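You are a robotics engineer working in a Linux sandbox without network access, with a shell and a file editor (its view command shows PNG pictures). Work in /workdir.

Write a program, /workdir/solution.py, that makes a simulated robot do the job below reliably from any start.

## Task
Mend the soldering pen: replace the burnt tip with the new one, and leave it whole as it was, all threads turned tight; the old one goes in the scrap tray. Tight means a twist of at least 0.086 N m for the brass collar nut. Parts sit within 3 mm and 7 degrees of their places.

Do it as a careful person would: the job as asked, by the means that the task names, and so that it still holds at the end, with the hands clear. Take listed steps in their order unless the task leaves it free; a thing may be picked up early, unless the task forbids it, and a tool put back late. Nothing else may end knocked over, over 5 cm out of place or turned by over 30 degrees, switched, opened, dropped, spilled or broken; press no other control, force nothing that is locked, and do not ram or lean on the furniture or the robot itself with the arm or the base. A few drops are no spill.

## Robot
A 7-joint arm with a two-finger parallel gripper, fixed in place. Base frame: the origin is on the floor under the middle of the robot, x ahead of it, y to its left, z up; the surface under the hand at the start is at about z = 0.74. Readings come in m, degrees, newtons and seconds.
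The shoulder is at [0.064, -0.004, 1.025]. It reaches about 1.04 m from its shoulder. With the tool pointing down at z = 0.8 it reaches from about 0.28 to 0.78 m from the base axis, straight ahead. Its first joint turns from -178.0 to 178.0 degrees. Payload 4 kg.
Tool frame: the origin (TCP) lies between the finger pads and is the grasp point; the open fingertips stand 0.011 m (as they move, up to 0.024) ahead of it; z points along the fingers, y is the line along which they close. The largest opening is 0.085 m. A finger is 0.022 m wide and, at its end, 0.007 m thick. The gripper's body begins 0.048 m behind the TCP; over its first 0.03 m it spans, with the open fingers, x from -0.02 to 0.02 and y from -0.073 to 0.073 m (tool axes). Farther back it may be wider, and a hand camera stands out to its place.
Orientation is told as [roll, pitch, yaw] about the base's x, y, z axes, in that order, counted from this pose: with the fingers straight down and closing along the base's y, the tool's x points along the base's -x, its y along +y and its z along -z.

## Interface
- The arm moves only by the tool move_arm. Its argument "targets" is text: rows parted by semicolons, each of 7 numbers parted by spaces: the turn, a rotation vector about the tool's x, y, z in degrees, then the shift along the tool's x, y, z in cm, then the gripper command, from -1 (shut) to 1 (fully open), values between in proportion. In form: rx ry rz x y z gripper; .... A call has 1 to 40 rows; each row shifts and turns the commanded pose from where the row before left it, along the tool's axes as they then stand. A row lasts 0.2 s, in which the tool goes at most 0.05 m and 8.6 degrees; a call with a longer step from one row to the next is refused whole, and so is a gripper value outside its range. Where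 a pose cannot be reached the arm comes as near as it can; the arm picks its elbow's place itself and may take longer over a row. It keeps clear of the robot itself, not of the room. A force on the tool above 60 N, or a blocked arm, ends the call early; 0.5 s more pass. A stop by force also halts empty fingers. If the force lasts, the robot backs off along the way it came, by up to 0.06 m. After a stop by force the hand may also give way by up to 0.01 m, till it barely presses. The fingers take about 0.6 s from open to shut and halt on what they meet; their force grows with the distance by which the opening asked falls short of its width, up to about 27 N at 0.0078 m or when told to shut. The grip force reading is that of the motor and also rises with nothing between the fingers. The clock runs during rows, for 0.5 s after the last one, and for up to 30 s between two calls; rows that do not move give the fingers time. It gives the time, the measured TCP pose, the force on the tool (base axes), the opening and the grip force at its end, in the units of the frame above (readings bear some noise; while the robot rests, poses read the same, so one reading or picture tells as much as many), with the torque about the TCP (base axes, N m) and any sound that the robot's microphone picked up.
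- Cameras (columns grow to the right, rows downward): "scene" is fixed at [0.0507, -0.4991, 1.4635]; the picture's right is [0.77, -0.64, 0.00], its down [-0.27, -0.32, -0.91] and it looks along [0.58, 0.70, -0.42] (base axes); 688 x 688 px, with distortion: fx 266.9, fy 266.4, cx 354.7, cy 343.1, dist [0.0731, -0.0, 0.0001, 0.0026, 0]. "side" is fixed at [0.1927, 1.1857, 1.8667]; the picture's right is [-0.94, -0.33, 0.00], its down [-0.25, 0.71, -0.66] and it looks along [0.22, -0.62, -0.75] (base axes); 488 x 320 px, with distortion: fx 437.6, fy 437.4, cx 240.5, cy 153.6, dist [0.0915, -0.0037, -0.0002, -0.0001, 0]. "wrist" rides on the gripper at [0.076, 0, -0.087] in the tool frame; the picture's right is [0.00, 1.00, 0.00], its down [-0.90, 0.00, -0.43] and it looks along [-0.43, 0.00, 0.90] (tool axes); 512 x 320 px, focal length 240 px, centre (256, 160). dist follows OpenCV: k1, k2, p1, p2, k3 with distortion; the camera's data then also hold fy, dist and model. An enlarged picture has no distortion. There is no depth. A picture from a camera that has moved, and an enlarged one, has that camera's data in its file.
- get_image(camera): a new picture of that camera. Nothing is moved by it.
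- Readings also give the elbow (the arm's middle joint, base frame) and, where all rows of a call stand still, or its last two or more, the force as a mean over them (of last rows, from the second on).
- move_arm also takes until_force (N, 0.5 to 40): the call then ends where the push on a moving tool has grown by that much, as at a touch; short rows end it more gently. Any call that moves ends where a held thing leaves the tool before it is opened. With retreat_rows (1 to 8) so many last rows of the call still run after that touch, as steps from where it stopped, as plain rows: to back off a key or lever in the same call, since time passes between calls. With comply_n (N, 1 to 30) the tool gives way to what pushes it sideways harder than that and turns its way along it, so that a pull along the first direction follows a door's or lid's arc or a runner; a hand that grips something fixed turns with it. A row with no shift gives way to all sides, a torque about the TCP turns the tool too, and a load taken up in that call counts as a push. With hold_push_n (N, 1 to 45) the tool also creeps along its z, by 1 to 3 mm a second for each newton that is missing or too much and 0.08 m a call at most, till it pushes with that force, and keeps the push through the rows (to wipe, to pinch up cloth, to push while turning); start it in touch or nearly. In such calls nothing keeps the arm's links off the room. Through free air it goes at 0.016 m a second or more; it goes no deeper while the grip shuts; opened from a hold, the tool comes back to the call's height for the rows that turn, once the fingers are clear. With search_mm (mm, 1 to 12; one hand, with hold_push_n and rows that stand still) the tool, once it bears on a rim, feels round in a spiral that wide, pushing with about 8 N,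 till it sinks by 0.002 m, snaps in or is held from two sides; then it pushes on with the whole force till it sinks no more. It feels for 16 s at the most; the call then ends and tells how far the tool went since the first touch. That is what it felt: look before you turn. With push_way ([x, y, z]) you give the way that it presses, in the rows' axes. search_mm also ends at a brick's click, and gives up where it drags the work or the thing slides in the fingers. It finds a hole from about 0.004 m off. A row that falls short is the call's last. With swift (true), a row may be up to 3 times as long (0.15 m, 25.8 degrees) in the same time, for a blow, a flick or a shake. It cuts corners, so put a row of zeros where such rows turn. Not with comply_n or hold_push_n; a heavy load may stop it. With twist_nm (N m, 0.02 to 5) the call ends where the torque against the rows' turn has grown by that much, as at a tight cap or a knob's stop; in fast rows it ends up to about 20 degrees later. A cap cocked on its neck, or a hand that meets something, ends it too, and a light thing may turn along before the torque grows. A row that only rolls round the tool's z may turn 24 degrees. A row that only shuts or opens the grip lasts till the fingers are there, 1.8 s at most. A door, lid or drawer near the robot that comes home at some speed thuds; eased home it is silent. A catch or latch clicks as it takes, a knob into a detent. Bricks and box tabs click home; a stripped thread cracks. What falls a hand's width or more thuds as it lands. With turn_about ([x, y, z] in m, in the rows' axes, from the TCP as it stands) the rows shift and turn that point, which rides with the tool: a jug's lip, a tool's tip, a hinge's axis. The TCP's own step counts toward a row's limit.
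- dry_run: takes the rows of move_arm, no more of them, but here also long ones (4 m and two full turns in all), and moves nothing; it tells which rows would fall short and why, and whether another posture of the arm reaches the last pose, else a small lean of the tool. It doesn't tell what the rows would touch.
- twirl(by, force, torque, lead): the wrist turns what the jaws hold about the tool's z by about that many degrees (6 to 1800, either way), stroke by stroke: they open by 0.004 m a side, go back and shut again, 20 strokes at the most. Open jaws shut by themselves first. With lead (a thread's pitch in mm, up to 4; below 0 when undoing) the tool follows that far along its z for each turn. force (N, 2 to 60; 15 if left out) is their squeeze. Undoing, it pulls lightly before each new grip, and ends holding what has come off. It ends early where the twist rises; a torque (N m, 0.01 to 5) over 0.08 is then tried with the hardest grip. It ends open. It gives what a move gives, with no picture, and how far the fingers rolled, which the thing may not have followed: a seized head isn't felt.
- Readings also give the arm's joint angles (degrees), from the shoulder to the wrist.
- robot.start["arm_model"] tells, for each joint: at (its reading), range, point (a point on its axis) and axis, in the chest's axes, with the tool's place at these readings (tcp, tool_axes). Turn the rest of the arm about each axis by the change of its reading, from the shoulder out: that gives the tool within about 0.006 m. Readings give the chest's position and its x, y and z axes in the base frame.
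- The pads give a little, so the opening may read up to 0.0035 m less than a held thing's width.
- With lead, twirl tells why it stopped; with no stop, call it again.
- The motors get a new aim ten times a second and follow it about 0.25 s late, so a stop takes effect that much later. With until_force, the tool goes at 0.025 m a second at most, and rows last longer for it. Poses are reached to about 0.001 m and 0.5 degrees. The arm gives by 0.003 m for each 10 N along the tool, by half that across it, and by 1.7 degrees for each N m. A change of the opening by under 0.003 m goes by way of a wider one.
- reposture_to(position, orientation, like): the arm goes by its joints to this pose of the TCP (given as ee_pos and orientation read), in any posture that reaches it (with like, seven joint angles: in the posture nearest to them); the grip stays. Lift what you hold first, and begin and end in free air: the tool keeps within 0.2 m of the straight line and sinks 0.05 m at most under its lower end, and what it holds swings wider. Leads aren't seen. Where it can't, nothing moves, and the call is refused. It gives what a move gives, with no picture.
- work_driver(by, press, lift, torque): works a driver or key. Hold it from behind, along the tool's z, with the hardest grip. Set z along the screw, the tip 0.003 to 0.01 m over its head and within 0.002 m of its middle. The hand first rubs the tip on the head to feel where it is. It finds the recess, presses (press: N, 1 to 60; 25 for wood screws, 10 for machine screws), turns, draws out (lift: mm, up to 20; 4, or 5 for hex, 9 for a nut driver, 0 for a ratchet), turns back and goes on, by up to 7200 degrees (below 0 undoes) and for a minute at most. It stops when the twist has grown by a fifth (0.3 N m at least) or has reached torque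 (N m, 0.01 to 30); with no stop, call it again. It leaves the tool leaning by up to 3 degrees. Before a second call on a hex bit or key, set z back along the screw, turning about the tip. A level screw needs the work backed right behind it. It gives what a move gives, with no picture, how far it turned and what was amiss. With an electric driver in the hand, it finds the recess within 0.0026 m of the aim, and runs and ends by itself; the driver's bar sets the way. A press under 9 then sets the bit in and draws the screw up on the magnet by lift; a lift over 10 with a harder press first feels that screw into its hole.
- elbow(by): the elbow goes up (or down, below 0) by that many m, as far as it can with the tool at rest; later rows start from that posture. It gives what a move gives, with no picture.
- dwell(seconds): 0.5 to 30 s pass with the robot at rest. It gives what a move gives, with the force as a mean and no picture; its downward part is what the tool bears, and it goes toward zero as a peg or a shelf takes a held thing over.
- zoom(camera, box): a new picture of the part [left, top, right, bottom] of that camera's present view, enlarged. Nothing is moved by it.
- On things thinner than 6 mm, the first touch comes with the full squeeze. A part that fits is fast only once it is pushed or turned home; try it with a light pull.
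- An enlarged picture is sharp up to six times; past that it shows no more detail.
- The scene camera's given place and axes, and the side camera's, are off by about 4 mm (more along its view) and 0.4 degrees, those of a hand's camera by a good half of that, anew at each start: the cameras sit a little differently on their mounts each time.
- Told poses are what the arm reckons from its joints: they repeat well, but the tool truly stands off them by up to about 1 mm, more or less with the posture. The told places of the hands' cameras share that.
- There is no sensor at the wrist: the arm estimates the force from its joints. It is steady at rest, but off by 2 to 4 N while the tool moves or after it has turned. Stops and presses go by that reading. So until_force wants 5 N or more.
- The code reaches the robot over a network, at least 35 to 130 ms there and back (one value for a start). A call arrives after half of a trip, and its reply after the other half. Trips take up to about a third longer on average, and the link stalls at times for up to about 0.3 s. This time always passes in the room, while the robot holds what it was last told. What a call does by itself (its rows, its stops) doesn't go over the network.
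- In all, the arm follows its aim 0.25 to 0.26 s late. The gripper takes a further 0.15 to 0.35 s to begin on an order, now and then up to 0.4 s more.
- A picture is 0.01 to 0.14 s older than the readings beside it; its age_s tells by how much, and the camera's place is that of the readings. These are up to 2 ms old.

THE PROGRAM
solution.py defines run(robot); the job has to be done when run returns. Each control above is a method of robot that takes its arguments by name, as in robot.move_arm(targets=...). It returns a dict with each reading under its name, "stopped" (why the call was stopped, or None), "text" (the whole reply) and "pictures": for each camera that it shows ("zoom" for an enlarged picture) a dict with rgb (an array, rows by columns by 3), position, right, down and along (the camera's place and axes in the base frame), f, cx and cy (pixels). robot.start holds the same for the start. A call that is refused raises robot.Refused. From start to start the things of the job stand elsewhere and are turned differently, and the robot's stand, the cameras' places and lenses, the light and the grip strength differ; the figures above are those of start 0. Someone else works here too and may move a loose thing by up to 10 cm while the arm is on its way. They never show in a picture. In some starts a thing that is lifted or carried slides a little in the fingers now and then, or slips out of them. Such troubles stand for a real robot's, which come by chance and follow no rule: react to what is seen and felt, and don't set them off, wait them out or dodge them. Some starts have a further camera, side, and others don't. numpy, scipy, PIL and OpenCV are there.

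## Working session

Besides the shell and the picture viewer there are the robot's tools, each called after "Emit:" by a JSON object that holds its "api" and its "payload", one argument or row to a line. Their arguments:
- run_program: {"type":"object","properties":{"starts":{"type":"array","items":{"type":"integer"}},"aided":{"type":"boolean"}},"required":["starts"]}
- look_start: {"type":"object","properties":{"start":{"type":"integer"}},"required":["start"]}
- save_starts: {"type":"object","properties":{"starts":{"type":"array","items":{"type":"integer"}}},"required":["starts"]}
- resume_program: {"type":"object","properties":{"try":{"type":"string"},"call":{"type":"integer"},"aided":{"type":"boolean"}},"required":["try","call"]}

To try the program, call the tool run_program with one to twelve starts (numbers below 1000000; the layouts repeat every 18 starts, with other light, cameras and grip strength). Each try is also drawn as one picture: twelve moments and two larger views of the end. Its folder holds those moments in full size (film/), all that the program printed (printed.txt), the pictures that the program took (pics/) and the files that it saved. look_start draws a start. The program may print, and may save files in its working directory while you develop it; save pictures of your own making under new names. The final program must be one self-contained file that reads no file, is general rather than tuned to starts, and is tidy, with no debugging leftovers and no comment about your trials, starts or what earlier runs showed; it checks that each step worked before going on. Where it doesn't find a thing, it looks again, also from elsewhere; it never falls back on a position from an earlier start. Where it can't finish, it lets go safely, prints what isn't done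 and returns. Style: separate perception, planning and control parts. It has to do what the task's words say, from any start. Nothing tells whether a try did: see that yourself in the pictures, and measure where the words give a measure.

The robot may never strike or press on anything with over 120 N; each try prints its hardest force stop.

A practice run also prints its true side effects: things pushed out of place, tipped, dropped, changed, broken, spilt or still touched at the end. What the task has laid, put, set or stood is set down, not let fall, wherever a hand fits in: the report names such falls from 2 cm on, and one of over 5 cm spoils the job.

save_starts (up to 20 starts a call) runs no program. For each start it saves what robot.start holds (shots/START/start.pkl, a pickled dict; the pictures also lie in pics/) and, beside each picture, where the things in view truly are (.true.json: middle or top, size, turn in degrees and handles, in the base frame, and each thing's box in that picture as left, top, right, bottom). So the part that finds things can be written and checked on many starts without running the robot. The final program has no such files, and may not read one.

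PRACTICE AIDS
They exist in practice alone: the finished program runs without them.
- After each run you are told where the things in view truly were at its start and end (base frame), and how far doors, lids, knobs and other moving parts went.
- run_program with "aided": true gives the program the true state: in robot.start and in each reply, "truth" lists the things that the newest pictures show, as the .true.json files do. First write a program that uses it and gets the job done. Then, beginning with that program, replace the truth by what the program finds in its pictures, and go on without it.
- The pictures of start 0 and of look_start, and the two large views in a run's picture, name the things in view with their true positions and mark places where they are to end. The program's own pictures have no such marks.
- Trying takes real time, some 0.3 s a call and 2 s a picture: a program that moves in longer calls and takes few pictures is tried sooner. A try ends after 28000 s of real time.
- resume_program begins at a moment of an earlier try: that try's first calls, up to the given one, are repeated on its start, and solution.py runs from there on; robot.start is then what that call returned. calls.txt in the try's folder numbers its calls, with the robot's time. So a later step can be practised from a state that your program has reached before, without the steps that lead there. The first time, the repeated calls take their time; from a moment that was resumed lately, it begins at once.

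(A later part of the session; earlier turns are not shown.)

```bash
cd /workdir && cat src/c_plan.py src/d_ctl.py
```

```text
# ----------------------------------------------------------------------------
# Planning
# ----------------------------------------------------------------------------

def tool_axes(yaw, lean=0.0):
    """Fingers down, the camera facing the heading yaw, the hand leaning to the camera's side."""
    return Rotation.from_euler("yz", [-lean, yaw], degrees=True).as_matrix() @ TOOL_DOWN


def home_yaw(point):
    """The yaw that leaves the wrist most of its range for clockwise turns over a point."""
    return heading(point) - 38


class Reach:
    """Where the arm can hold the tool pointing down."""

    NEAREST = 0.36              # to the shoulder's axis; any nearer, and the upper arm swings over it

    def __init__(self, start):
        joints = np.array(start["arm_model"]["point"])
        self.shoulder = start["chest position"] + at_height(joints[0], joints[1, 2])
        self.length = np.linalg.norm(joints[3] - joints[1]) + np.linalg.norm(joints[5] - joints[3]) - 0.002
        self.hand = np.linalg.norm(start["arm_model"]["tcp"] - joints[5])

    def ceiling(self, points):
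        rise = np.sqrt(np.maximum(self.length ** 2 - apart(points, self.shoulder) ** 2, 0))
        return self.shoulder[2] + rise - self.hand

    def drawn_in(self, point):
        """The point, moved level along its bearing until it is in easy reach."""
        farthest = np.sqrt((self.length - 0.02) ** 2 - (point[2] + self.hand - self.shoulder[2]) ** 2)
        radius = np.clip(apart(point, self.shoulder), self.NEAREST, farthest)
        return at_height(self.shoulder + radius * level(heading(point - self.shoulder)), point[2])

    def working_posture(self, point):
        """Rough joint angles for the hand over a point, with the elbow up and every joint far from its ends."""
        return [heading(point - self.shoulder), 15, 0, 80, 0, 85, 140]

    def crossing(self, start, goal, height):
        """Points from over start to over goal, no lower than this height as far as the arm reaches."""
        points = np.linspace(start, goal, int(apart(start, goal) / 0.03) + 3)
        points[:, 2] = np.maximum(points[:, 2], np.minimum(height, self.ceiling(points)))
        return points


def wrist_yaw(yaw, point):
    """This yaw, give or take whole turns, within the range that the wrist has over a point."""
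    return heading(point) - (heading(point) - yaw) % 360


def hand_clearance(point, yaw, posts):
    """The least distance from a lowered hand to these upright things."""
    discs = [(point, 0.045), (point - 0.076 * level(yaw), 0.045),
             (point + 0.045 * level(yaw + 90), 0.025), (point - 0.045 * level(yaw + 90), 0.025)]
    return min(apart(centre, post) - radius for centre, radius in discs for post in posts)


def clear_yaw(point, posts):
    """The yaw nearest to home at which a lowered hand keeps clear of these upright things."""
    return max(home_yaw(point) - np.arange(0, 111, 5),
               key=lambda yaw: min(hand_clearance(point, yaw, posts), 0.05) + 1e-4 * yaw)


def yaw_across(point, angle, posts):
    """The clearer of the yaws at which the fingers close across a part lying with this heading."""
    yaws = [yaw for yaw in (angle, angle + 180) if level(yaw) @ level(heading(point)) < 0.9]
    return max(yaws, key=lambda yaw: hand_clearance(point, yaw, posts))


def lookouts(centre, height):
    """Places from which to look for something: first over the centre, then round it."""
    yield at_height(centre, height)
    for radius in (0.15, 0.35):
        for bearing in (90, -90, 180):
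            yield at_height(centre + radius * level(heading(centre) + bearing), height)


def choose_parking(grid, room, seat, reach, keep_clear):
    """A bare spot on the bench near the pen, on the robot's side of it; or None."""
    from_pen = apart(grid, seat)
    allowed = ((room > 0.03) & (from_pen > 0.1) & ((grid - seat) @ level(home_yaw(seat)) < 0)
               & (reach.ceiling(grid) > seat[2] + 0.12) & (apart(grid, reach.shoulder) > reach.NEAREST))
    merit = np.minimum(room, 0.06) - 0.2 * from_pen
    for point in keep_clear:
        merit += 0.5 * np.minimum(apart(grid, point), 0.12)
    if not allowed.any():
        return None
    return grid[allowed][merit[allowed].argmax()]


def choose_swing(grid, room, reach, posts):
    """A bare spot and a yaw at which the hand can lean far both ways without meeting these posts; or None."""
    spots = grid[(room > 0.03) & (reach.ceiling(grid) > grid[..., 2] + 0.28)]
    choices = []
    for yaw in heading(posts[0]) + np.r_[60:121:15, 240:301:15]:
        sweep = spots[:, None] + np.linspace(-0.16, 0.22, 20)[:, None] * level(yaw)
        radius = apart(sweep, reach.shoulder)
        clearance = np.min([apart(sweep, post).min(1) for post in posts], axis=0)
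        allowed = (clearance > 0.075) & (radius.min(1) > reach.NEAREST) & (radius.max(1) < reach.length - 0.05)
        merit = np.minimum(clearance, 0.1) - 0.2 * apart(spots, posts[0]) - 0.2 * radius.max(1)
        choices += [(merit[index], spots[index], yaw) for index in np.flatnonzero(allowed)]
    return max(choices, key=lambda choice: choice[0])[1:] if choices else None

# ----------------------------------------------------------------------------
# Control
# ----------------------------------------------------------------------------

class Setback(Exception):
    """A step did not work."""


class Slipped(Setback):
    """The held part is no longer in the fingers."""


class Stuck(Setback):
    """The held part resists being lifted."""


class Arm:
    """Moves the tool by poses in the base frame and keeps track of the commanded pose."""

    def __init__(self, robot):
        self.robot, self.reading = robot, robot.start
        self.aim, self.aim_axes = self.position, self.axes
        self.opening = FULL_OPENING

    @property
    def position(self):
        return np.array(self.reading["ee_pos"])

    @property
    def axes(self):
        return Rotation.from_euler("xyz", self.reading["orientation"], degrees=True).as_matrix() @ TOOL_DOWN

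    @property
    def yaw(self):
        return heading(self.aim_axes[:, 1]) - 90

    @property
    def width(self):
        return self.reading["grip_width"]

    @property
    def squeeze(self):
        return self.reading["grip_force"]

    def rows_to(self, position, axes, step, turn=8.0):
        """Rows of at most this step and turn from the aim to a pose, which becomes the aim."""
        shift = position - self.aim
        rotation = Rotation.from_matrix(self.aim_axes.T @ axes).as_rotvec(degrees=True)
        count = int(np.ceil(max(np.linalg.norm(shift) / step, np.linalg.norm(rotation) / turn, 1) - 1e-6))
        rows = []
        for index in range(count):
            frame = self.aim_axes @ Rotation.from_rotvec(rotation * index / count, degrees=True).as_matrix()
            rows.append([*rotation / count, *100 * shift @ frame / count])
        self.aim, self.aim_axes = np.array(position), axes
        return rows

    def send(self, rows, touch=None):
        """Run rows; returns whether they ended early at a push of touch newtons."""
        limits = {"until_force": touch} if touch else {}
        grip = 2 * self.opening / FULL_OPENING - 1
        for first in range(0, len(rows), 40):
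            targets = "; ".join(" ".join(f"{value:.4f}" for value in (*row, grip)) for row in rows[first:first + 40])
            try:
                self.reading = self.robot.move_arm(targets=targets, **limits)
                stopped = self.reading["stopped"] or next((key for key in self.reading if "out of reach" in key), None)
            except self.robot.Refused:
                stopped = "the call was refused"
            if stopped:
                self.aim, self.aim_axes = self.position, self.axes
                if "left the tool" in stopped:
                    raise Slipped("the part slipped out of the fingers")
                if touch and "force" in stopped:
                    return True
                raise Setback(f"the arm did not get there ({stopped})")
        return False

    def move(self, position, axes=None, step=0.04, touch=None, trim=False):
        """Go straight to a pose; with trim, also take out most of the present tracking error."""
        axes = self.aim_axes if axes is None else axes
        if trim:
            self.aim = self.aim + 0.7 * (self.position - self.aim)
            error = Rotation.from_matrix(self.aim_axes.T @ self.axes).as_rotvec()
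            self.aim_axes = self.aim_axes @ Rotation.from_rotvec(0.5 * error).as_matrix()
        return self.send(self.rows_to(position, axes, step), touch)

    def follow(self, poses, step):
        """Go through poses in one call; a pose given twice makes a sharp corner."""
        self.send([row for position, axes in poses for row in self.rows_to(position, axes, step)])

    def roll(self, angle, sink=0.0):
        """Turn clockwise (seen from above) about the tool's axis while sinking along it."""
        count = int(np.ceil(abs(angle) / 20))
        self.aim = self.aim + sink * self.aim_axes[:, 2]
        self.aim_axes = self.aim_axes @ Rotation.from_euler("z", angle, degrees=True).as_matrix()
        self.send([[0, 0, angle / count, 0, 0, 100 * sink / count]] * count)

    def set_opening(self, opening):
        if opening != self.opening:
            self.opening = opening
            self.send([[0] * 6])

    def settle(self):
        self.reading = self.robot.dwell(seconds=0.5)

    def take_posture(self, position, yaw, joints):
        """Swing through free air to a fingers-down pose, in the posture nearest to these joint angles."""
        with suppress(self.robot.Refused):
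            self.reading = self.robot.reposture_to(position=position.tolist(), orientation=[0.0, 0.0, float(yaw)],
                                                   like=[float(angle) for angle in joints])
            self.aim, self.aim_axes = self.position, self.axes

    def raise_elbow(self):
        """Undo the swing of the elbow that quick rolls of the wrist bring."""
        self.reading = self.robot.elbow(by=0.3)


class Eyes:
    """Takes pictures with the hand camera, corrected for the way it sits on its mount."""

    def __init__(self, robot, arm):
        self.robot, self.arm = robot, arm
        self.first = View(robot.start["pictures"]["wrist"])
        self.mount_error = np.zeros(6)

    def uncorrected_wide(self):
        return View(self.robot.get_image(camera="wrist")["pictures"]["wrist"])

    def wide(self):
        return self.uncorrected_wide().corrected(self.mount_error)

    def uncorrected_close_up(self, point, size):
        """An enlarged view, size high at the distance of the point on which it is centred."""
        self.arm.settle()
        local = ((point - self.arm.position) @ self.arm.axes - CAMERA_PLACE) @ CAMERA_AXES - self.mount_error[:3]
        frame = np.array(self.first.rgb.shape[1::-1])
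        half = frame / 2 * np.clip(self.first.focal * size / abs(local[2]) / frame[1], 1 / 6, 1)
        middle = np.clip(self.first.centre + self.first.focal * local[:2] / local[2], half, frame - half)
        box = [int(round(value)) for value in (*(middle - half), *(middle + half))]
        return View(self.robot.zoom(camera="wrist", box=box)["pictures"]["zoom"])

    def close_up(self, point, size):
        return self.uncorrected_close_up(point, size).corrected(self.mount_error)
```

```bash
cd /workdir && cat src/e_job.py
```

```text
# ----------------------------------------------------------------------------
# The job
# ----------------------------------------------------------------------------

# top is the outline that shows between the fingers, hold the TCP's height over the foot, and
# grip the opening asked for: on the barrel it is too wide to catch the tip's neck by mistake.
Part = namedtuple("Part", "name profile top screens width length hold grip")
SLEEVE = Part("barrel", BARREL, BARREL_MOUTH, [(NUT, 0.0)], 0.0103, 0.051, 0.0385, 0.0062)
OLD_TIP = Part("burnt tip", TIP, TIP_POINT, [], TIP_WIDTH, TIP_LENGTH, 0.0265, 0.0)
NEW_TIP = OLD_TIP._replace(name="new tip")

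# Where a part stands, how far it must rise to be free, and the hand's yaw there.
Place = namedtuple("Place", "foot depth yaw")
Load = namedtuple("Load", "part origin")

SEEN, CLEARLY_SEEN = 0.4, 0.47  # least match of an outline that is expected, and of one that is searched for
SHARP = 0.85                    # a match so good that no second view is needed
ELBOW_ROOM = 0.012              # least clearance of the lowered hand from the pen's axis
TOUCH = 6                       # N
STROKE = 170                    # turn of the wrist per grip on the nut
SPIN_FORCE, CINCH_FORCE = 15, 25
NUDGES = [(0, 0), (0, 0), (0.0012, 0), (-0.0012, 0), (0, 0.0012), (0, -0.0012), (0.0024, 0), (-0.0024, 0)]
ATTEMPTS = 5


class Job:
    def __init__(self, robot):
        self.arm = Arm(robot)
        self.eyes = Eyes(robot, self.arm)
        self.reach = Reach(robot.start)
        self.seat = self.tray = self.rest = self.overview = None
        self.load = self.tight_rise = self.hardest_grip = None
        self.last_at = {}

    @property
    def bench(self):
        return self.seat[2] - SEAT_OVER_BENCH

    @property
    def holding(self):
        return self.load is not None and self.arm.width > self.load.part.grip + 0.001 and self.arm.squeeze > 3

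    def on_pen(self, part):
        """A part's place on the pen; the barrel's leaves the wrist room to twist it anticlockwise."""
        if part is SLEEVE:
            return Place(self.seat + BARREL_FOOT * UP, TIP_LENGTH - BARREL_FOOT + NUT_SAG, home_yaw(self.seat) - 90)
        return Place(self.seat, PIN_TOP, home_yaw(self.seat))

    def ground(self, points):
        """The points of the bench, the tray's floor or the tip rest that are under these."""
        height = self.bench
        for board, size, top in ((self.tray, TRAY_SIZE, TRAY_FLOOR), (self.rest, REST_SIZE, REST_TOP)):
            if board:
                height = np.where(covers(board, size, points), self.bench + top, height)
        return points * [1, 1, 0] + np.multiply.outer(height, UP)

    def bench_grid(self, cell):
        return ground_grid(at_height(self.seat, self.bench), 0.3, cell)

    # Getting about

    def travel(self, goal, yaw=None):
        """Go up, across above the pen's top, and down to the goal."""
        yaw = home_yaw(goal) if yaw is None else yaw
        if goal[2] > self.reach.ceiling(goal):
            raise Setback("the place is out of the arm's reach")
        top = BENCH_HEIGHT + SEAT_OVER_BENCH if self.seat is None else self.seat[2]
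        if apart(self.arm.aim, goal) < 0.005:
            points = np.linspace(self.arm.aim, goal, 3)
        else:
            points = self.reach.crossing(self.arm.aim, goal, top + 0.12)
            if self.seat is not None and (points[apart(points, self.seat) < 0.075, 2] < top + 0.08).any():
                raise Setback("the arm cannot pass high enough over the pen")
        yaws = np.linspace(wrist_yaw(self.arm.yaw, self.arm.aim), wrist_yaw(yaw, goal), len(points))
        poses = [(point, tool_axes(angle)) for point, angle in zip(points, yaws)]
        self.arm.follow([poses[0], *poses, poses[-1], (goal, tool_axes(yaw))], 0.015 if self.load else 0.04)

    def over_pen(self, height):
        self.travel(self.seat + height * UP)

    def search(self, name, finder, centre):
        """Look from here, then from other places round the centre, until finder(view) gives something."""
        found = finder(self.eyes.wide())
        for lookout in lookouts(centre, self.bench + 0.33):
            if found is not None:
                break
            self.travel(self.reach.drawn_in(lookout))
            found = finder(self.eyes.wide())
        if found is None:
            raise Setback(f"the {name} was not found")
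        return found

    # Looking at parts

    def sight(self, part, feet, search):
        """The foot of an upright part that stands within search of one of these feet, or None."""
        for guess in feet:
            view = self.eyes.close_up(guess + part.length / 2 * UP, 0.05 + search)
            foot, quality = locate_upright(view, [(part.profile, 0.0)], guess, search, part.screens)
            if quality > CLEARLY_SEEN:
                return foot
        return None

    def likely_feet(self, part, view):
        """Where a part may stand: where it was last, or on the pegs of the rest in this view."""
        if part is NEW_TIP:
            self.rest = find_rest(view, self.bench) or self.rest
        ends = (-1, 1) if part is NEW_TIP and self.rest else ()
        pegs = [self.rest.centre + end * TIP_PEG * level(self.rest.angle) for end in ends]
        return [*sorted(pegs, key=np.linalg.norm), self.ground(self.last_at[part.name])]

    def look_at(self, point):
        self.travel(self.reach.drawn_in(at_height(point - 0.07 * level(home_yaw(point)), self.seat[2] + 0.1)))

    def changed_spots(self, part):
        """Where something other than the other parts has come to lie since the overview; the nearest first."""
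        self.travel(self.overview.tcp)
        self.arm.raise_elbow()
        view = self.eyes.wide()
        self.tray, self.rest = find_tray(view, self.bench) or self.tray, find_rest(view, self.bench) or self.rest
        grid = self.bench_grid(0.002)
        clear = (free_room(self.overview, grid) > 0.006) | (self.ground(grid)[..., 2] > self.bench)
        spots = find_changes(self.overview, view, grid, clear & (self.reach.ceiling(grid) > self.seat[2]))
        others = [point for name, point in self.last_at.items() if name != part.name]
        return sorted((spot for spot in spots if apart(others, spot).min() > 0.025),
                      key=lambda spot: apart(spot, self.last_at[part.name]))

    def examine(self, part, spot):
        """The foot of the part if it is at this spot, or None; a tip that lies there is stood up first."""
        self.look_at(spot)
        view = self.eyes.close_up(spot, 0.09)
        foot, standing = locate_upright(view, [(part.profile, 0.0)], self.ground(spot), 0.025, part.screens)
        if part is not SLEEVE:
            middle, _, lying = locate_lying_tip(view, self.ground(spot), 0.02)
            if lying > max(standing, CLEARLY_SEEN):
                return self.stand_up(part, middle)
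        return foot if standing > SEEN else None

    def sightings(self, part):
        """Yields what each further look gives for the foot of a part that is not on the pen."""
        def in_likely_place(view):
            return self.sight(part, self.likely_feet(part, view), 0.025)

        self.look_at(self.last_at[part.name])
        yield in_likely_place(self.eyes.wide())
        for spot in self.changed_spots(part):
            yield self.examine(part, spot)
        yield self.search(part.name, in_likely_place, self.last_at[part.name])

    def close_in(self, part, foot):
        """A part's place as seen from right above this foot, or None if it does not stand there."""
        yaw = clear_yaw(foot, [self.seat])
        if hand_clearance(foot, yaw, [self.seat]) < ELBOW_ROOM:
            return None
        for height, search in ((0.055, 0.012), (0.035, 0.002)):
            self.travel(foot + (part.length + height) * UP, yaw)
            foot = self.sight(part, [self.ground(foot)], search)
            if foot is None:
                return None
        self.last_at[part.name] = foot
        return Place(foot, PEG_HEIGHT, yaw)

    def locate(self, part):
        """The place in which a part stands, on the pen or elsewhere."""
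        self.arm.set_opening(WORK_OPENING)
        if apart(self.last_at[part.name], self.seat) < 0.03:
            self.over_pen(0.08)
            if self.sight(part, [self.on_pen(part).foot], 0.003) is not None:
                return self.on_pen(part)
        for foot in self.sightings(part):
            place = foot is not None and self.close_in(part, foot)
            if place:
                return place
        raise Setback(f"the {part.name} was not found where the hand can take it")

    def hang(self):
        """How far below the TCP the held part's foot is; it may have slid in the fingers."""
        part = self.load.part
        if not self.holding:
            raise Slipped(f"the {part.name} is not in the fingers")
        hang, quality = measure_hang(self.eyes.close_up(self.arm.position - 0.012 * UP, 0.06), part.top, part.hold)
        if quality < SEEN:
            raise Setback(f"the {part.name} does not sit straight in the fingers")
        return hang

    def bare_spot_in(self, view):
        grid = self.bench_grid(0.003)
        keep_clear = [self.rest.centre] if self.rest else []
        if self.tray:
            keep_clear.append(self.tray.centre - 0.07 * level(home_yaw(self.tray.centre)))
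        return choose_parking(grid, free_room(view, grid), self.seat, self.reach, keep_clear)

    def bare_spot(self):
        foot = self.search("bare spot on the bench", self.bare_spot_in, self.seat)
        return Place(foot, NUT_SAG, clear_yaw(foot, [self.seat]))

    def come_over_tray(self):
        """Go low over the scrap tray, following it if it is moved; returns a place on its floor."""
        def look():
            return self.search("scrap tray", lambda view: find_tray(view, self.bench), self.seat)

        self.tray = self.tray or look()
        self.travel(self.reach.drawn_in(at_height(self.tray.centre, self.seat[2] + 0.1)))
        for _ in range(ATTEMPTS):
            self.tray = look()
            yaw = clear_yaw(self.tray.centre, [self.seat, self.last_at[SLEEVE.name]])
            foot = at_height(self.tray.centre + 0.015 * level(yaw), self.bench + TRAY_FLOOR)
            if np.linalg.norm(foot + 0.15 * UP - self.arm.aim) < 0.015:
                return Place(foot, TRAY_RIM, yaw)
            self.travel(foot + 0.15 * UP, yaw)
        raise Setback("the scrap tray is not seen under the hand")

    # Handling parts

    def hover(self, place):
        """The point over a place at which the held part is well clear of it."""
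        height = place.foot[2] + place.depth + self.load.part.hold + 0.035
        return at_height(place.foot, min(height, self.reach.ceiling(place.foot)))

    def take(self, part, place):
        """Grip an upright part and draw it up out of its place."""
        self.arm.set_opening(WORK_OPENING)
        self.travel(place.foot + (part.length + 0.035) * UP, place.yaw)
        self.arm.move(place.foot + (part.hold + 0.02) * UP, step=0.02, trim=True)
        self.arm.move(place.foot + part.hold * UP, step=0.005, touch=2 * TOUCH, trim=True)
        if abs(self.arm.position[2] - place.foot[2] - part.hold) > 0.004:
            raise Setback(f"something is in the way beside the {part.name}")
        self.grip(part)
        self.load = Load(part, place)
        if not self.work_free() or self.arm.move(self.hover(place), step=0.005, touch=2 * TOUCH):
            raise Stuck(f"the {part.name} does not come free")
        if self.hang() > part.hold + 0.006:
            raise Setback(f"the {part.name} slid down in the fingers")

    def grip(self, part):
        """Shut the fingers on a part; a grip that reads wide bears on edges and is renewed a little turned."""
        self.arm.set_opening(part.grip)
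        if self.arm.width > part.width + 0.0005:
            self.arm.set_opening(part.width + 0.008)
            self.arm.roll(22)
            self.arm.set_opening(part.grip)
        if abs(self.arm.width - part.width) > 0.0015:
            raise Setback(f"the fingers missed the {part.name}")

    def work_free(self):
        """Lift the held part a little, twisting it anticlockwise under a light pull wherever it sticks.

        The undone nut settles into the start of its thread when it is let go, and so holds the barrel.
        """
        free = self.arm.aim + 0.018 * UP
        for _ in range(4):
            if not self.arm.move(free, step=0.003, touch=TOUCH) and self.arm.position[2] > free[2] - 0.003:
                return True
            self.arm.roll(-25, sink=-0.003)
        return False

    def bring(self, place):
        """Carry the held part to just above a place, unless it is there already."""
        if apart(self.arm.aim, place.foot) < 0.005:
            return
        hover = self.hover(place)
        short = hover + 0.03 * level(heading(self.arm.aim - hover))
        self.travel(at_height(short, min(hover[2], self.reach.ceiling(short))), place.yaw)
        if place.foot[2] + place.depth + self.hang() + 0.003 > self.arm.aim[2]:
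            raise Setback(f"the {self.load.part.name} slid down in the fingers")
        self.arm.move(hover, step=0.015)

    def lower(self, place):
        """Lower the held part until it stands in its place, trying a little to each side if it catches."""
        axes, hang = tool_axes(place.yaw), self.hang()
        entry = at_height(place.foot, min(self.arm.aim[2], place.foot[2] + place.depth + hang + 0.006))
        self.arm.move(entry, axes, step=0.005, touch=2 * TOUCH, trim=True)
        for nudge in NUDGES:
            foot = place.foot + axes[:, :2] @ nudge
            self.arm.move(at_height(foot, self.arm.aim[2] - 0.001), axes, trim=True)
            touched = self.arm.move(foot + (hang - 0.006) * UP, step=0.004, touch=TOUCH, trim=True)
            hang = self.hang()
            if touched and abs(self.arm.position[2] - hang - foot[2]) < 0.003:
                return
            self.arm.move(self.arm.aim + 0.004 * UP)
        raise Setback(f"the {self.load.part.name} does not go into its place")

    def put(self, place):
        """Stand the held part in a place, and see that it stands there."""
        part = self.load.part
        self.bring(place)
        with suppress(Slipped):
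            self.lower(place)
        self.release()
        self.arm.move(at_height(place.foot, max(self.arm.aim[2], place.foot[2] + part.length + 0.05)), step=0.015)
        if self.sight(part, [place.foot], 0.003) is None:
            raise Setback(f"the {part.name} is not seen standing in its place")

    def lay(self, place):
        """Set the held part down leaning, so that it tips onto its side as the fingers open."""
        axes = tool_axes(place.yaw, lean=20)
        touch_down = place.foot - self.hang() * axes[:, 2]
        self.arm.move(touch_down + 0.02 * UP, axes, step=0.025)
        self.arm.move(touch_down - 0.002 * UP, step=0.003, touch=TOUCH)
        self.release(0.02)
        self.arm.move(place.foot + 0.165 * UP, tool_axes(place.yaw), step=0.025)

    def release(self, opening=WORK_OPENING):
        if self.load:
            self.last_at[self.load.part.name] = self.arm.position
        self.load = None
        self.arm.set_opening(opening)

    def free_hand(self):
        """After a setback, put a held part back, or else on the bench, and open the fingers."""
        for place in (lambda: self.load.origin, self.bare_spot):
            if self.holding and self.load.origin:
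                with suppress(Setback):
                    self.put(place())
        if self.holding:
            self.arm.move(at_height(self.arm.aim, self.bench + FINGER_LENGTH), step=0.005, touch=TOUCH)
        self.release()

    # Picking up a fallen tip

    def sight_lying(self, guess):
        """The foot and the heading of a lying tip as seen from close above, or None."""
        self.travel(guess + 0.1 * UP, clear_yaw(guess, [self.seat]))
        middle, angle, quality = locate_lying_tip(self.eyes.close_up(guess, 0.075), self.ground(guess), 0.012)
        return (middle - TIP_LENGTH / 2 * level(angle), angle) if quality > CLEARLY_SEEN else None

    def pinch(self, part, points, axes):
        """Grip a lying tip with the finger ends, from the first of these points that the TCP gets down to."""
        self.arm.set_opening(part.width + 0.01)
        for point in points:
            self.arm.move(point + 0.03 * UP, axes, step=0.02)
            self.arm.settle()
            self.arm.move(point, step=0.004, touch=TOUCH, trim=True)
            if self.arm.position[2] < point[2] + 0.002:
                self.arm.set_opening(0)
                self.load = Load(part, None)
            self.arm.move(point + 0.03 * UP, step=0.005)
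            if self.holding:
                return
            self.release(part.width + 0.01)
        raise Setback(f"the fingers missed the lying {part.name}")

    def set_down(self, point, axes):
        """Lower a pinched tip until it touches, which is due with the TCP at this point, and leave it there."""
        self.arm.move(point + 0.02 * UP, axes, step=0.015)
        self.arm.settle()
        self.arm.move(point - 0.002 * UP, step=0.003, touch=TOUCH, trim=True)
        self.release()
        self.arm.move(point + 0.08 * UP, step=0.02)

    def stand_up(self, part, guess):
        """Stand a lying tip on a bare spot; returns its foot, or None if there is no such tip.

        The tip is laid where the hand has room, gripped again at a slant and swung upright.
        """
        def room_in(view):
            grid = self.bench_grid(0.005)
            return choose_swing(grid, free_room(view, grid), self.reach, posts)

        posts = [self.seat, self.last_at[SLEEVE.name]]
        if hand_clearance(guess, clear_yaw(guess, posts[:1]), posts[:1]) < ELBOW_ROOM:
            return None
        self.travel(self.overview.tcp)
        spot, swing_yaw = self.search("room to stand the tip up", room_in, self.seat)
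        seen = self.sight_lying(guess)
        if seen:
            self.shift_lying(part, *seen, spot, swing_yaw)
            seen = self.sight_lying(spot + 0.01 * level(swing_yaw))
        return seen and self.swing_upright(part, *seen)

    def shift_lying(self, part, foot, angle, spot, new_angle):
        point = foot + 0.012 * level(angle) + FINGER_LENGTH * UP
        yaw = yaw_across(point, angle, [self.seat])
        if hand_clearance(point, yaw, [self.seat]) < ELBOW_ROOM:
            raise Setback(f"the {part.name} lies too near the pen for the hand")
        self.travel(point + 0.05 * UP, yaw)
        self.pinch(part, [point + shift * level(angle) for shift in (0, -0.014, 0.014)], tool_axes(yaw))
        yaw += new_angle - angle
        self.travel(spot + (FINGER_LENGTH + 0.03) * UP, yaw)
        self.set_down(spot + FINGER_LENGTH * UP, tool_axes(yaw))

    def swing_upright(self, part, foot, angle):
        slant, swung = tool_axes(angle, lean=-55), tool_axes(angle, lean=35)
        point = foot + 0.0175 * level(angle) - slant @ [-FINGER_WIDTH / 2, 0, FINGER_LENGTH]
        self.travel(point + 0.1 * UP, angle)
        self.pinch(part, [point], slant)
        self.set_down(foot - swung @ slant.T @ (foot + part.width / 2 * UP - point), swung)
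        self.travel(foot + 0.12 * UP)
        self.arm.raise_elbow()
        return foot

    # Turning the nut

    def surround_nut(self, turned=0.0):
        """Put the open fingers round the nut, with the wrist this far clockwise from home."""
        grip_point = self.seat + 0.0003 * UP
        self.arm.set_opening(WORK_OPENING)
        if np.linalg.norm(self.arm.aim - self.seat) > 0.005:
            self.over_pen(0.06)
            self.arm.move(self.seat + 0.02 * UP, step=0.02, trim=True)
            self.arm.move(grip_point, step=0.005, touch=2 * TOUCH, trim=True)
            if self.arm.position[2] > grip_point[2] + 0.003:
                raise Setback("the fingers do not get down to the nut")
        missing = turned - ((home_yaw(self.seat) - self.arm.yaw + 90) % 360 - 90)
        if abs(missing) > 5:
            self.arm.roll(missing)
        self.arm.move(grip_point, tool_axes(home_yaw(self.seat) - turned), trim=True)

    def grip_nut(self, force=None):
        """Squeeze the nut with about this force, or as hard as the fingers can."""
        hardest = force is None or force >= self.hardest_grip
        self.arm.set_opening(0 if hardest else NUT_WIDTH - FULL_SQUEEZE * force / self.hardest_grip)
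        if abs(self.arm.width - NUT_WIDTH) > 0.0025:
            raise Setback("the fingers missed the nut")
        if hardest:
            self.hardest_grip = self.arm.squeeze

    def spin_nut(self, travel, force=None):
        """Screw the nut down by this length (up, if negative); ends holding it."""
        angle = 360 * travel / PITCH
        strokes = int(np.ceil(abs(angle) / STROKE))
        for _ in range(strokes):
            self.surround_nut(max(-angle / strokes, 0))
            self.grip_nut(force)
            self.arm.roll(angle / strokes, travel / strokes)

    def nut_rise(self):
        """How far the nut stands above the place where it was first found tight."""
        fits = []
        for turned in (0, 40, 80):
            self.surround_nut(turned)
            fits.append(measure_nut_rise(self.eyes.close_up(self.seat - 0.026 * UP, 0.045), self.seat))
            if fits[-1][1] > SHARP:
                break
        rise, quality = max(fits, key=lambda fit: fit[1])
        if quality < SEEN:
            raise Setback("the nut is not seen on the pen")
        self.tight_rise = rise if self.tight_rise is None else self.tight_rise
        return rise - self.tight_rise

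    def nut_lifts_freely(self):
        held = self.arm.aim
        resisted = self.arm.move(held + 0.005 * UP, step=0.001, touch=TOUCH)
        self.arm.move(held, step=0.002)
        return not resisted

    def cinch_nut(self):
        """Turn on in small steps until the nut stands fast; returns the twist that it bore, or 0.

        The arm's estimate of the torque is too coarse for this, so the grip serves as a slipping
        clutch: once the nut stops, its corners pry the fingers apart at a twist set by the squeeze.
        """
        for _ in range(3):
            self.surround_nut()
            self.grip_nut(CINCH_FORCE)
            narrowest, squeezes = self.arm.width, []
            for _ in range(STROKE // 7):
                self.arm.roll(7)
                if self.arm.width > narrowest + 0.0005:
                    squeezes.append(self.arm.squeeze)
                    narrowest = self.arm.width
                if len(squeezes) == 2:
                    return SLIP_LEVER * min(squeezes)
                narrowest = min(narrowest, self.arm.width)
        return 0.0

    def leave_nut(self):
        self.arm.set_opening(WORK_OPENING)
        self.over_pen(0.08)
        self.arm.raise_elbow()

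    # The steps

    def measure_pen(self):
        """Find the pen, calibrate the hand camera on the fingers and on it, and note what lies round it."""
        self.arm.set_opening(WORK_OPENING)
        start = self.reach.drawn_in(at_height(self.arm.position, max(self.arm.position[2], BENCH_HEIGHT + 0.39)))
        self.arm.take_posture(start, home_yaw(start), self.reach.working_posture(start))
        guess = find_pen(self.eyes.first, start)
        for lookout in lookouts(0.55 * level(heading(start)), BENCH_HEIGHT + 0.39):
            if guess is None:
                self.travel(self.reach.drawn_in(lookout))
                guess = find_pen(self.eyes.wide(), lookout)
            if guess is not None and self.inspect_pen(guess):
                return
            guess = None
        raise Setback("the pen was not found")

    def inspect_pen(self, guess):
        """Look closely at a likely pen; returns whether it is one."""
        self.travel(self.reach.drawn_in(guess - 0.06 * level(home_yaw(guess)) + 0.21 * UP))
        pads = self.eyes.uncorrected_close_up(self.arm.position + self.arm.axes @ [0.011, 0, 0.003], 0.055)
        self.eyes.mount_error, quality = calibrate_on_pads(pads)
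        overview = self.eyes.uncorrected_wide()
        guess = find_pen(overview.corrected(self.eyes.mount_error), guess)
        if guess is None or quality < 0.7:
            return False
        guess, quality = locate_upright(self.eyes.close_up(guess, 0.1), whole_pen(), guess, 0.02)
        if quality < SEEN:
            return False
        self.travel(guess + 0.08 * UP)
        views = []
        for turn in (0, STROKE / 2, STROKE / 2):
            if turn:
                self.arm.move(self.arm.aim, tool_axes(self.arm.yaw - turn))
            views.append(self.eyes.uncorrected_close_up(guess + 0.005 * UP, 0.065))
        self.arm.roll(-STROKE)
        self.arm.raise_elbow()
        mount_error, seat, quality = calibrate_on_pen(pads, views, self.eyes.mount_error, guess)
        if quality < 0.55:
            return False
        self.eyes.mount_error, self.seat, self.overview = mount_error, seat, overview.corrected(mount_error)
        self.tray, self.rest = find_tray(self.overview, self.bench), find_rest(self.overview, self.bench)
        self.last_at = {SLEEVE.name: seat, OLD_TIP.name: seat, NEW_TIP.name: self.rest.centre if self.rest else seat}
        return True

    def undo_nut(self):
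        for _ in range(6):
            left = max(THREAD_LENGTH + 0.0005 - self.nut_rise(), 0.0004)
            self.spin_nut(-min(left, 0.0033))
            if left < 0.0036 and self.nut_lifts_freely():
                self.leave_nut()
                return
        raise Setback("the nut does not come off its thread")

    def take_off_barrel(self):
        place = self.locate(SLEEVE)
        if apart(place.foot, self.seat) > 0.005:
            return
        self.over_pen(0.1)
        parking = self.bare_spot()
        try:
            self.take(SLEEVE, place)
        except Stuck:
            self.free_hand()
            self.undo_nut()
            raise
        if self.sight(OLD_TIP, [self.seat], 0.003) is None:
            raise Setback("the burnt tip is not seen on the pen under the lifted barrel")
        self.put(parking)

    def scrap_old_tip(self):
        if not (self.tray and covers(self.tray, TRAY_SIZE, self.last_at[OLD_TIP.name])):
            self.take(OLD_TIP, self.locate(OLD_TIP))
            self.lay(self.come_over_tray())
        self.search("burnt tip in the tray", lambda view: find_scrapped_tip(view, self.bench), self.tray.centre)

    def fit(self, part):
        place = self.locate(part)
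        if apart(place.foot, self.seat) > 0.005:
            self.take(part, place)
            self.put(self.on_pen(part))

    def tighten_nut(self):
        rise = self.nut_rise()
        for _ in range(6):
            if rise < 0.0008:
                break
            travel = min(rise, 0.0033)
            self.spin_nut(travel, SPIN_FORCE)
            before, rise = rise, self.nut_rise()
            if rise > 0.001 and before - rise < travel / 4:
                self.spin_nut(-0.4 * PITCH)
        else:
            raise Setback("the nut does not run down its thread")
        if self.cinch_nut() < 1.5 * TIGHT_TORQUE:
            raise Setback("the nut was not felt to be tight")
        if self.nut_rise() > 0.001:
            raise Setback("the nut stands too high")
        self.leave_nut()

    def withdraw(self):
        self.travel(self.reach.drawn_in(at_height(0.8 * self.arm.aim, BENCH_HEIGHT + 0.36)))

    def attempt(self, name, step):
        """Do a step, beginning it anew after a setback; returns whether it got done."""
        for _ in range(ATTEMPTS):
            try:
                step()
                return True
            except Setback as setback:
                print(f"Setback while trying to {name}: {setback}.")
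                with suppress(Setback):
                    self.free_hand()
        return False


def run(robot):
    job = Job(robot)
    steps = [("find the pen", job.measure_pen),
             ("undo the collar nut", job.undo_nut),
             ("take off the barrel", job.take_off_barrel),
             ("put the burnt tip in the scrap tray", job.scrap_old_tip),
             ("fit the new tip", lambda: job.fit(NEW_TIP)),
             ("put the barrel back", lambda: job.fit(SLEEVE)),
             ("tighten the collar nut", job.tighten_nut)]
    while steps and job.attempt(*steps[0]):
        steps.pop(0)
    if steps:
        print("Not done:", "; ".join(name for name, _ in steps))
    with suppress(Setback):
        job.withdraw()
```

```bash
cd /workdir && cat src/z_dev.py build.sh ed.py x_up.py lg.sh; cat t9.py t10.py; ls runs | tail -40; cat mkinj.py x_inj.py
```

```text
# ---- development logging ----
import pickle as _pk, traceback as _tb
_LOG=open('log.txt','w'); _PICS=[]
np.set_printoptions(precision=4,suppress=True,linewidth=250)
def _p(*a): print(*a,file=_LOG); _LOG.flush()
def _wrap(n):
    f=globals()[n]
    def g(*a,**k):
        r=f(*a,**k); _p('   >',n,str(r).replace('np.float64','').replace('np.float32','').replace('array','').replace('\n',' ')[:260]); return r
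    globals()[n]=g
for _n in 'calibrate_on_pads calibrate_on_pen locate_upright measure_nut_rise measure_hang find_pen find_board find_scrapped_tip find_changes choose_parking choose_swing locate_lying_tip'.split():
    if _n in globals(): _wrap(_n)
def _wrapm(n):
    f=getattr(Job,n)
    def g(s,*a,**k):
        _p('##',n,*[x.name if isinstance(x,Part) else x for x in a if not callable(x) and not isinstance(x,(View,list)) and np.shape(x if isinstance(x,np.ndarray) else 0)!=(3,3)],k or '')
        try:
            r=f(s,*a,**k)
            if n=='cinch_nut': _p('   = twist',r)
            return r
        except Exception as e: _p('!!',n,repr(e)); raise
    setattr(Job,n,g)
for _n,_f in list(vars(Job).items()):
    if callable(_f) and _n not in('__init__','travel','over_pen','surround_nut','grip_nut','hover','attempt','release','on_pen','ground','bench_grid','sightings','look_at','likely_feet'): _wrapm(_n)
_NAMES={'new tip':'new','burnt tip':'old','steel barrel':'bar','brass collar nut':'nut','wooden tip rest':'rest','scrap tray':'tray'}
class _Spy:
    def __init__(s,rb): s.rb=rb; s.start=rb.start; s.Refused=rb.Refused; s.T={}; s.n=0; s.last=rb.start
    def __getattr__(s,n):
        def g(**k):
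            s.n+=1; r=getattr(s.rb,n)(**k); out=''
            for t in r.get('truth',[]):
                m=_NAMES.get(t['name'])
                if m:
                    v=(t['centre'],t['yaw'],t['tilt'])
                    if s.T.get(m)!=v: out+=f' | {m} {v}'
                    s.T[m]=v
            if n in('zoom','get_image'):
                _p(s.n,n,k.get('box',''),out)
                _PICS.append(dict(n=s.n,pic={a:b for a,b in list(r['pictures'].values())[0].items() if a!='rgb'},T=dict(s.T),r={a:s.last[a] for a in('t','ee_pos','orientation','grip_width')},tag='/'.join(f.name for f in _tb.extract_stack() if f.name in vars(Job) and f.name!='attempt')))
            else:
                s.last=r
                ex={a:b for a,b in r.items() if a not in ('t','ee_pos','orientation','ft_force','ft_torque','grip_width','grip_force','joint angles','stopped','text','pictures','truth','elbow','chest position','chest axes','mean force',"joints allow a turn about the tool's z of") and not a.startswith('stopped')}
                _p(s.n,n[:4],r['t'],r['ee_pos'],r['orientation'],'F',r['ft_force'],r['ft_torque'][2],'w',r['grip_width'],r['grip_force'],[round(j) for j in r['joint angles']][2::2],k.get('until_force',''),(r['stopped'] or '')[:60],ex or '',out)
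            return r
        return g
_run=run
def run(robot):
    spy=_Spy(robot)
    try: _run(spy); print('end t',spy.last['t'],'calls',spy.n)
    finally: _pk.dump(_PICS,open('log.pkl','wb')); _LOG.close()
#!/bin/sh
cd /workdir
cat src/a_head.py src/b_per.py src/c_plan.py src/d_ctl.py src/e_job.py > per.py
if [ "$1" = final ]; then cp per.py solution.py; else cat per.py src/z_dev.py $1 > solution.py; fi
python3 -c "import per" && python3 -m py_compile solution.py && wc -l solution.py
def sub(f,a,b):
    f='src/'+{'a':'a_head','b':'b_per','c':'c_plan','d':'d_ctl','e':'e_job','z':'z_dev'}[f]+'.py'
    s=open(f).read(); assert s.count(a)==1,(f,a,s.count(a)); open(f,'w').write(s.replace(a,b))
def cut(f,a,b,new):
    f='src/'+{'a':'a_head','b':'b_per','c':'c_plan','d':'d_ctl','e':'e_job','z':'z_dev'}[f]+'.py'
    s=open(f).read(); i=s.index(a); j=s.index(b,i); open(f,'w').write(s[:i]+new+s[j:])

def _run(robot):
    job=Job(robot); arm=job.arm
    rng=np.random.default_rng(int(abs(robot.start['ee_pos'][0])*1e4)+_SEED)
    job.measure_pen()
    part=NEW_TIP; place=job.locate(part)
    job.over_pen(0.1); job.last_at['barrel']=job.bare_spot().foot
    for cyc in range(3):
        grid=ground_grid(at_height(job.seat,job.bench),0.2,0.003); room=free_room(job.overview,grid)
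        ok=(room>0.02)&(apart(grid,job.seat)>0.1)&(job.reach.ceiling(grid)>1.0)&(apart(grid,job.reach.shoulder)>0.36)&(apart(grid,job.last_at['barrel'])>0.05)
        spots=grid[ok]; u=rng.random()
        foot=spots[rng.integers(len(spots))] if u<0.6 else job.ground(job.tray.centre) if u<0.7 else job.rest.centre-0.035*level(job.rest.angle)*np.sign(level(job.rest.angle)@job.rest.centre)
        job.take(part,place)
        pl=Place(foot,0.03,clear_yaw(foot,[job.seat])); job.bring(pl); hang=job.hang()
        for k in range(50):
            d=rng.uniform(0,360)
            if level(d)@unit(job.seat-foot)<0.1 and level(d)@unit(foot*[1,1,0])<0.7: break
        axes=Rotation.from_rotvec(20*level(d+90),degrees=True).as_matrix()@tool_axes(pl.yaw)
        td=foot-hang*axes[:,2]
        arm.move(td+0.025*UP,axes); arm.move(td+0.004*UP,step=0.003,touch=TOUCH)
        job.release(0.018); arm.move(arm.aim-0.06*axes[:,2],step=0.02); arm.move(foot+0.15*UP,tool_axes(pl.yaw))
        job.last_at[part.name]=foot+0.06*level(rng.uniform(0,360))
        t0=robot.last['t']; print('call',robot.n,robot.T['new'],end=' -> ')
        try: place=job.locate(part)
        except Setback as e: print('FAIL',e,robot.T['new']); break
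        print(robot.T['new'],place.foot,round(robot.last['t']-t0),'s')
_SEED=0
#!/bin/sh
# lg.sh dir pattern n
grep -n '' $1/log.txt | sed -n "/$2/,\$p" | head -$3 | sed -e 's/F \[[^,]*, [^,]*, \([^]]*\)\] [-0-9.]* /F\1 /' -e 's/np.float64//g' -e 's/array//g' -e 's/stopped in row \([0-9]*\): the \(.\{14\}\)[^|{]*/STOP\1 \2 /' -e 's/  */ /g' | cut -c1-${4:-250}
from t6 import *
def cases():
    for pat,n in(('runs/026_*',16),('runs/022_*',16)):
        for d in sorted(glob.glob(pat)):
            me,seat=mount(d)
            for e in ds.run(d)[-n:]:
                yield e,View(ds.pic(e)).corrected(me),seat
def find_small_things(view, near, seat, k=2.0, lo=0.3, hi=1.0, s1=2.5, s2=8, med=15, dw=1.0):
    grid = ground_grid(near, 0.3, 0.002)
    plan = sample(view.tone, view.project(grid), cv2.BORDER_REPLICATE)
    plain = cv2.medianBlur((15 * plan).astype(np.uint8), med) / 15
    odd = ramp(np.linalg.norm(plan - plain, axis=-1), lo, hi)
    spot = cv2.GaussianBlur(odd, (0, 0), s1) - k * cv2.GaussianBlur(odd, (0, 0), s2)
    peaks = (spot == cv2.dilate(spot, np.ones((21, 21)))) & (spot > 0.05) & (apart(grid,seat)>0.045)
    return grid[peaks][np.argsort((dw*apart(grid, near) - spot)[peaks])]
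if __name__=='__main__':
    C=[c for c in cases() if 'wrist' in c[0]['file']]
    for kw in [{},dict(k=1.5),dict(k=2.5),dict(k=3,s2=12),dict(k=4,s2=14),dict(lo=0.5,hi=1.5),dict(lo=0.5,hi=1.5,k=3,s2=12),dict(med=11),dict(dw=2)]:
        R={}; rng=np.random.default_rng(0); E=[]
        for e,v,seat in C:
            for n in('new','old','bar'):
                p,_,tilt=e['T'][n]; p=np.array(p)
                u=v.project(p); near=at_height(p+0.08*level(rng.uniform(0,360)),0.745)
                if p[2]>0.8 or not(20<u[0]<490 and 15<u[1]<180): continue
                q=v.eye+(p-v.eye)*(v.eye[2]-0.745)/(v.eye[2]-p[2])
                c=find_small_things(v,near,seat,**kw); dd=apart(c,q)
                R.setdefault(n+('L' if tilt>45 else 'U'),[]).append(int(np.argmax(dd<0.025)) if (dd<0.025).any() else 99)
                if dd.min()<0.025: E.append(dd[np.argmax(dd<0.025)])
        print(kw,{k:(len(r),*[int(100*np.mean(np.array(r)<t)) for t in(2,5,9,98)]) for k,r in R.items()},np.percentile(E,[50,90]).round(3))
from t9 import *
import time
PROF=[(4.0,0,"o|"),(4.0,24.1,"|"),(2.8,25.2,"|"),(2.75,32.9,"|"),(0.72,45.1,"")]
from multiprocessing import Pool
def locate_lying(view, guess, search, step=8):
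    def model(view, values):
        axis = level(values[2])
        return turned_outline(view, [(PROF, -TIP_LENGTH / 2)], at_height(values, guess[2] + 0.004), axis)
    reach = search * view.focal / np.linalg.norm(view.eye - guess)
    fits=[fit_outline([view], model, (*guess[:2], angle), (0.02, 0.02, 10), reach) for angle in range(0, 360, step)]
    return sorted(fits,key=lambda f:-f[1])
C=[c for c in cases() if 'zoom' in c[0]['file']]
def one(i):
    cv2.setNumThreads(1)
    e,v,seat=C[i]; rng=np.random.default_rng(i)
    n=min(('new','old','bar'),key=lambda n:np.linalg.norm(v.project(np.array(e['T'][n][0]))-[256,160]))
    p,yaw,tilt=e['T'][n]; p=np.array(p)
    if p[2]>0.8 or np.linalg.norm(v.project(p)-[256,160])>90 or (n=='bar' and i%6) or (tilt<45 and i%2): return
    g=p-(0.004 if tilt>45 else 0.022 if n!='bar' else 0.026)*UP
    q=v.eye+(p-v.eye)*(v.eye[2]-g[2])/(v.eye[2]-p[2]); o=[*rng.uniform(-.007,.007,2),0]
    t=time.time(); f=locate_lying(v,q+o,0.012); t=time.time()-t
    rev=max([x[1] for x in f if abs((x[0][2]-f[0][0][2]+180)%360-180)>20])
    up=locate_upright(v,[(TIP,0.0)],q+o,0.025)
    return f"{e['file'][5:16]} {n}{'L' if tilt>45 else 'U'} ly {f[0][1]:.2f} 2nd {rev:.2f} e {apart(f[0][0],p)*1e3:.1f} up {up[1]:.2f} e {apart(up[0],p)*1e3:.1f}"+(f' t{t:.0f}' if i<8 else '')
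if __name__=='__main__':
    with Pool(2) as P: R=[r for r in P.map(one,range(len(C))) if r]
    R.sort(key=lambda r:r[12:16])
    for a,b in zip(R[::2],R[1::2]+['']): print(a[9:],'|',b[9:])
024_start4
024_start5
024_start8
024_start9
025_start200
025_start201
025_start202
025_start203
025_start204
025_start205
025_start206
025_start207
025_start208
025_start209
025_start210
025_start211
026_start42
026_start43
026_start44
026_start45
026_start46
026_start47
026_start48
026_start49
026_start50
026_start54
027_start43
027_start45
027_start48
027_start49
028_start42
028_start43
028_start45
028_start49
029_start43
029_start45
029_start46
029_start49
029_start54
029_start55
import pickle,sys
m={}
for a in sys.argv[1:]:
    s,mode=a.split(':'); m[pickle.load(open(f'shots/{s}/start.pkl','rb'))['ee_pos'][0]]=mode
open('x_inj2.py','w').write(open('x_inj.py').read()+f'_MODE={m}\n')

def _inject(robot):
    import os
    mode=_MODES.get(round(robot.start['ee_pos'][0],4))
    return mode
_bring=Job.bring; _cot=Job.come_over_tray; _fit=Job.fit; _scrap=Job.scrap_old_tip; _wf=Job.work_free; _lower=Job.lower
_S={'mode':None,'done':False}
def _drop(job):
    _S['done']=True; o=job.arm.opening
    job.arm.set_opening(0.016); job.arm.settle(); job.arm.settle()
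    job.arm.move(job.arm.aim+0.0*UP)
    job.arm.set_opening(o); print('INJECTED',_S['mode'],job.arm.position, job.arm.width)
def bring(s,place):
    m=_S['mode']
    if not _S['done']:
        if m=='bar_mid' and s.load.part is SLEEVE or m=='new_mid' and s.load.part is NEW_TIP:
            s.travel(at_height(0.5*(s.arm.aim+place.foot),1.01)); _drop(s)
        if m=='bar_back' and s.load.part is SLEEVE and apart(place.foot,s.seat)<0.005 or m=='new_up' and s.load.part is NEW_TIP:
            _drop(s)
    _bring(s,place)
    if not _S['done']:
        if m=='bar_park' and s.load.part is SLEEVE or m=='new_pen' and s.load.part is NEW_TIP or m=='bar_pen' and s.load.part is SLEEVE and apart(place.foot,s.seat)<0.005: _drop(s)
def cot(s):
    m=_S['mode']
    if not _S['done']:
        if m=='old_mid':
            s.travel(at_height(0.5*(s.arm.aim+s.tray.centre),1.01)); _drop(s)
        if m=='old_up': _drop(s)
        if m=='tray':
            _S['done']=True; s.tray=s.tray._replace(centre=s.tray.centre+[0.07,-0.07,0])
    r=_cot(s)
    if m=='old_tray' and not _S['done']: _drop(s)
    return r
def fit(s,part):
    m=_S['mode']
    if not _S['done']:
        if m=='moved' and part is NEW_TIP:
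            s.rest=s.rest._replace(centre=s.rest.centre+[-0.07,0.07,0]); s.last_at[part.name]=s.rest.centre
        if m=='moved' and part is SLEEVE:
            _S['done']=True; s.last_at[part.name]=s.last_at[part.name]+[-0.07,-0.07,0]
    _fit(s,part)
Job.bring=bring; Job.come_over_tray=cot; Job.fit=fit
_run0=_run
_ALL='bar_mid new_mid bar_back new_up bar_park new_pen bar_pen old_mid old_up tray old_tray moved'.split()
def _run(robot):
    import os,re
    _S['mode']=_MODE[round(robot.start['ee_pos'][0],4)]
    print('mode',_S['mode'])
    _run0(robot)
```

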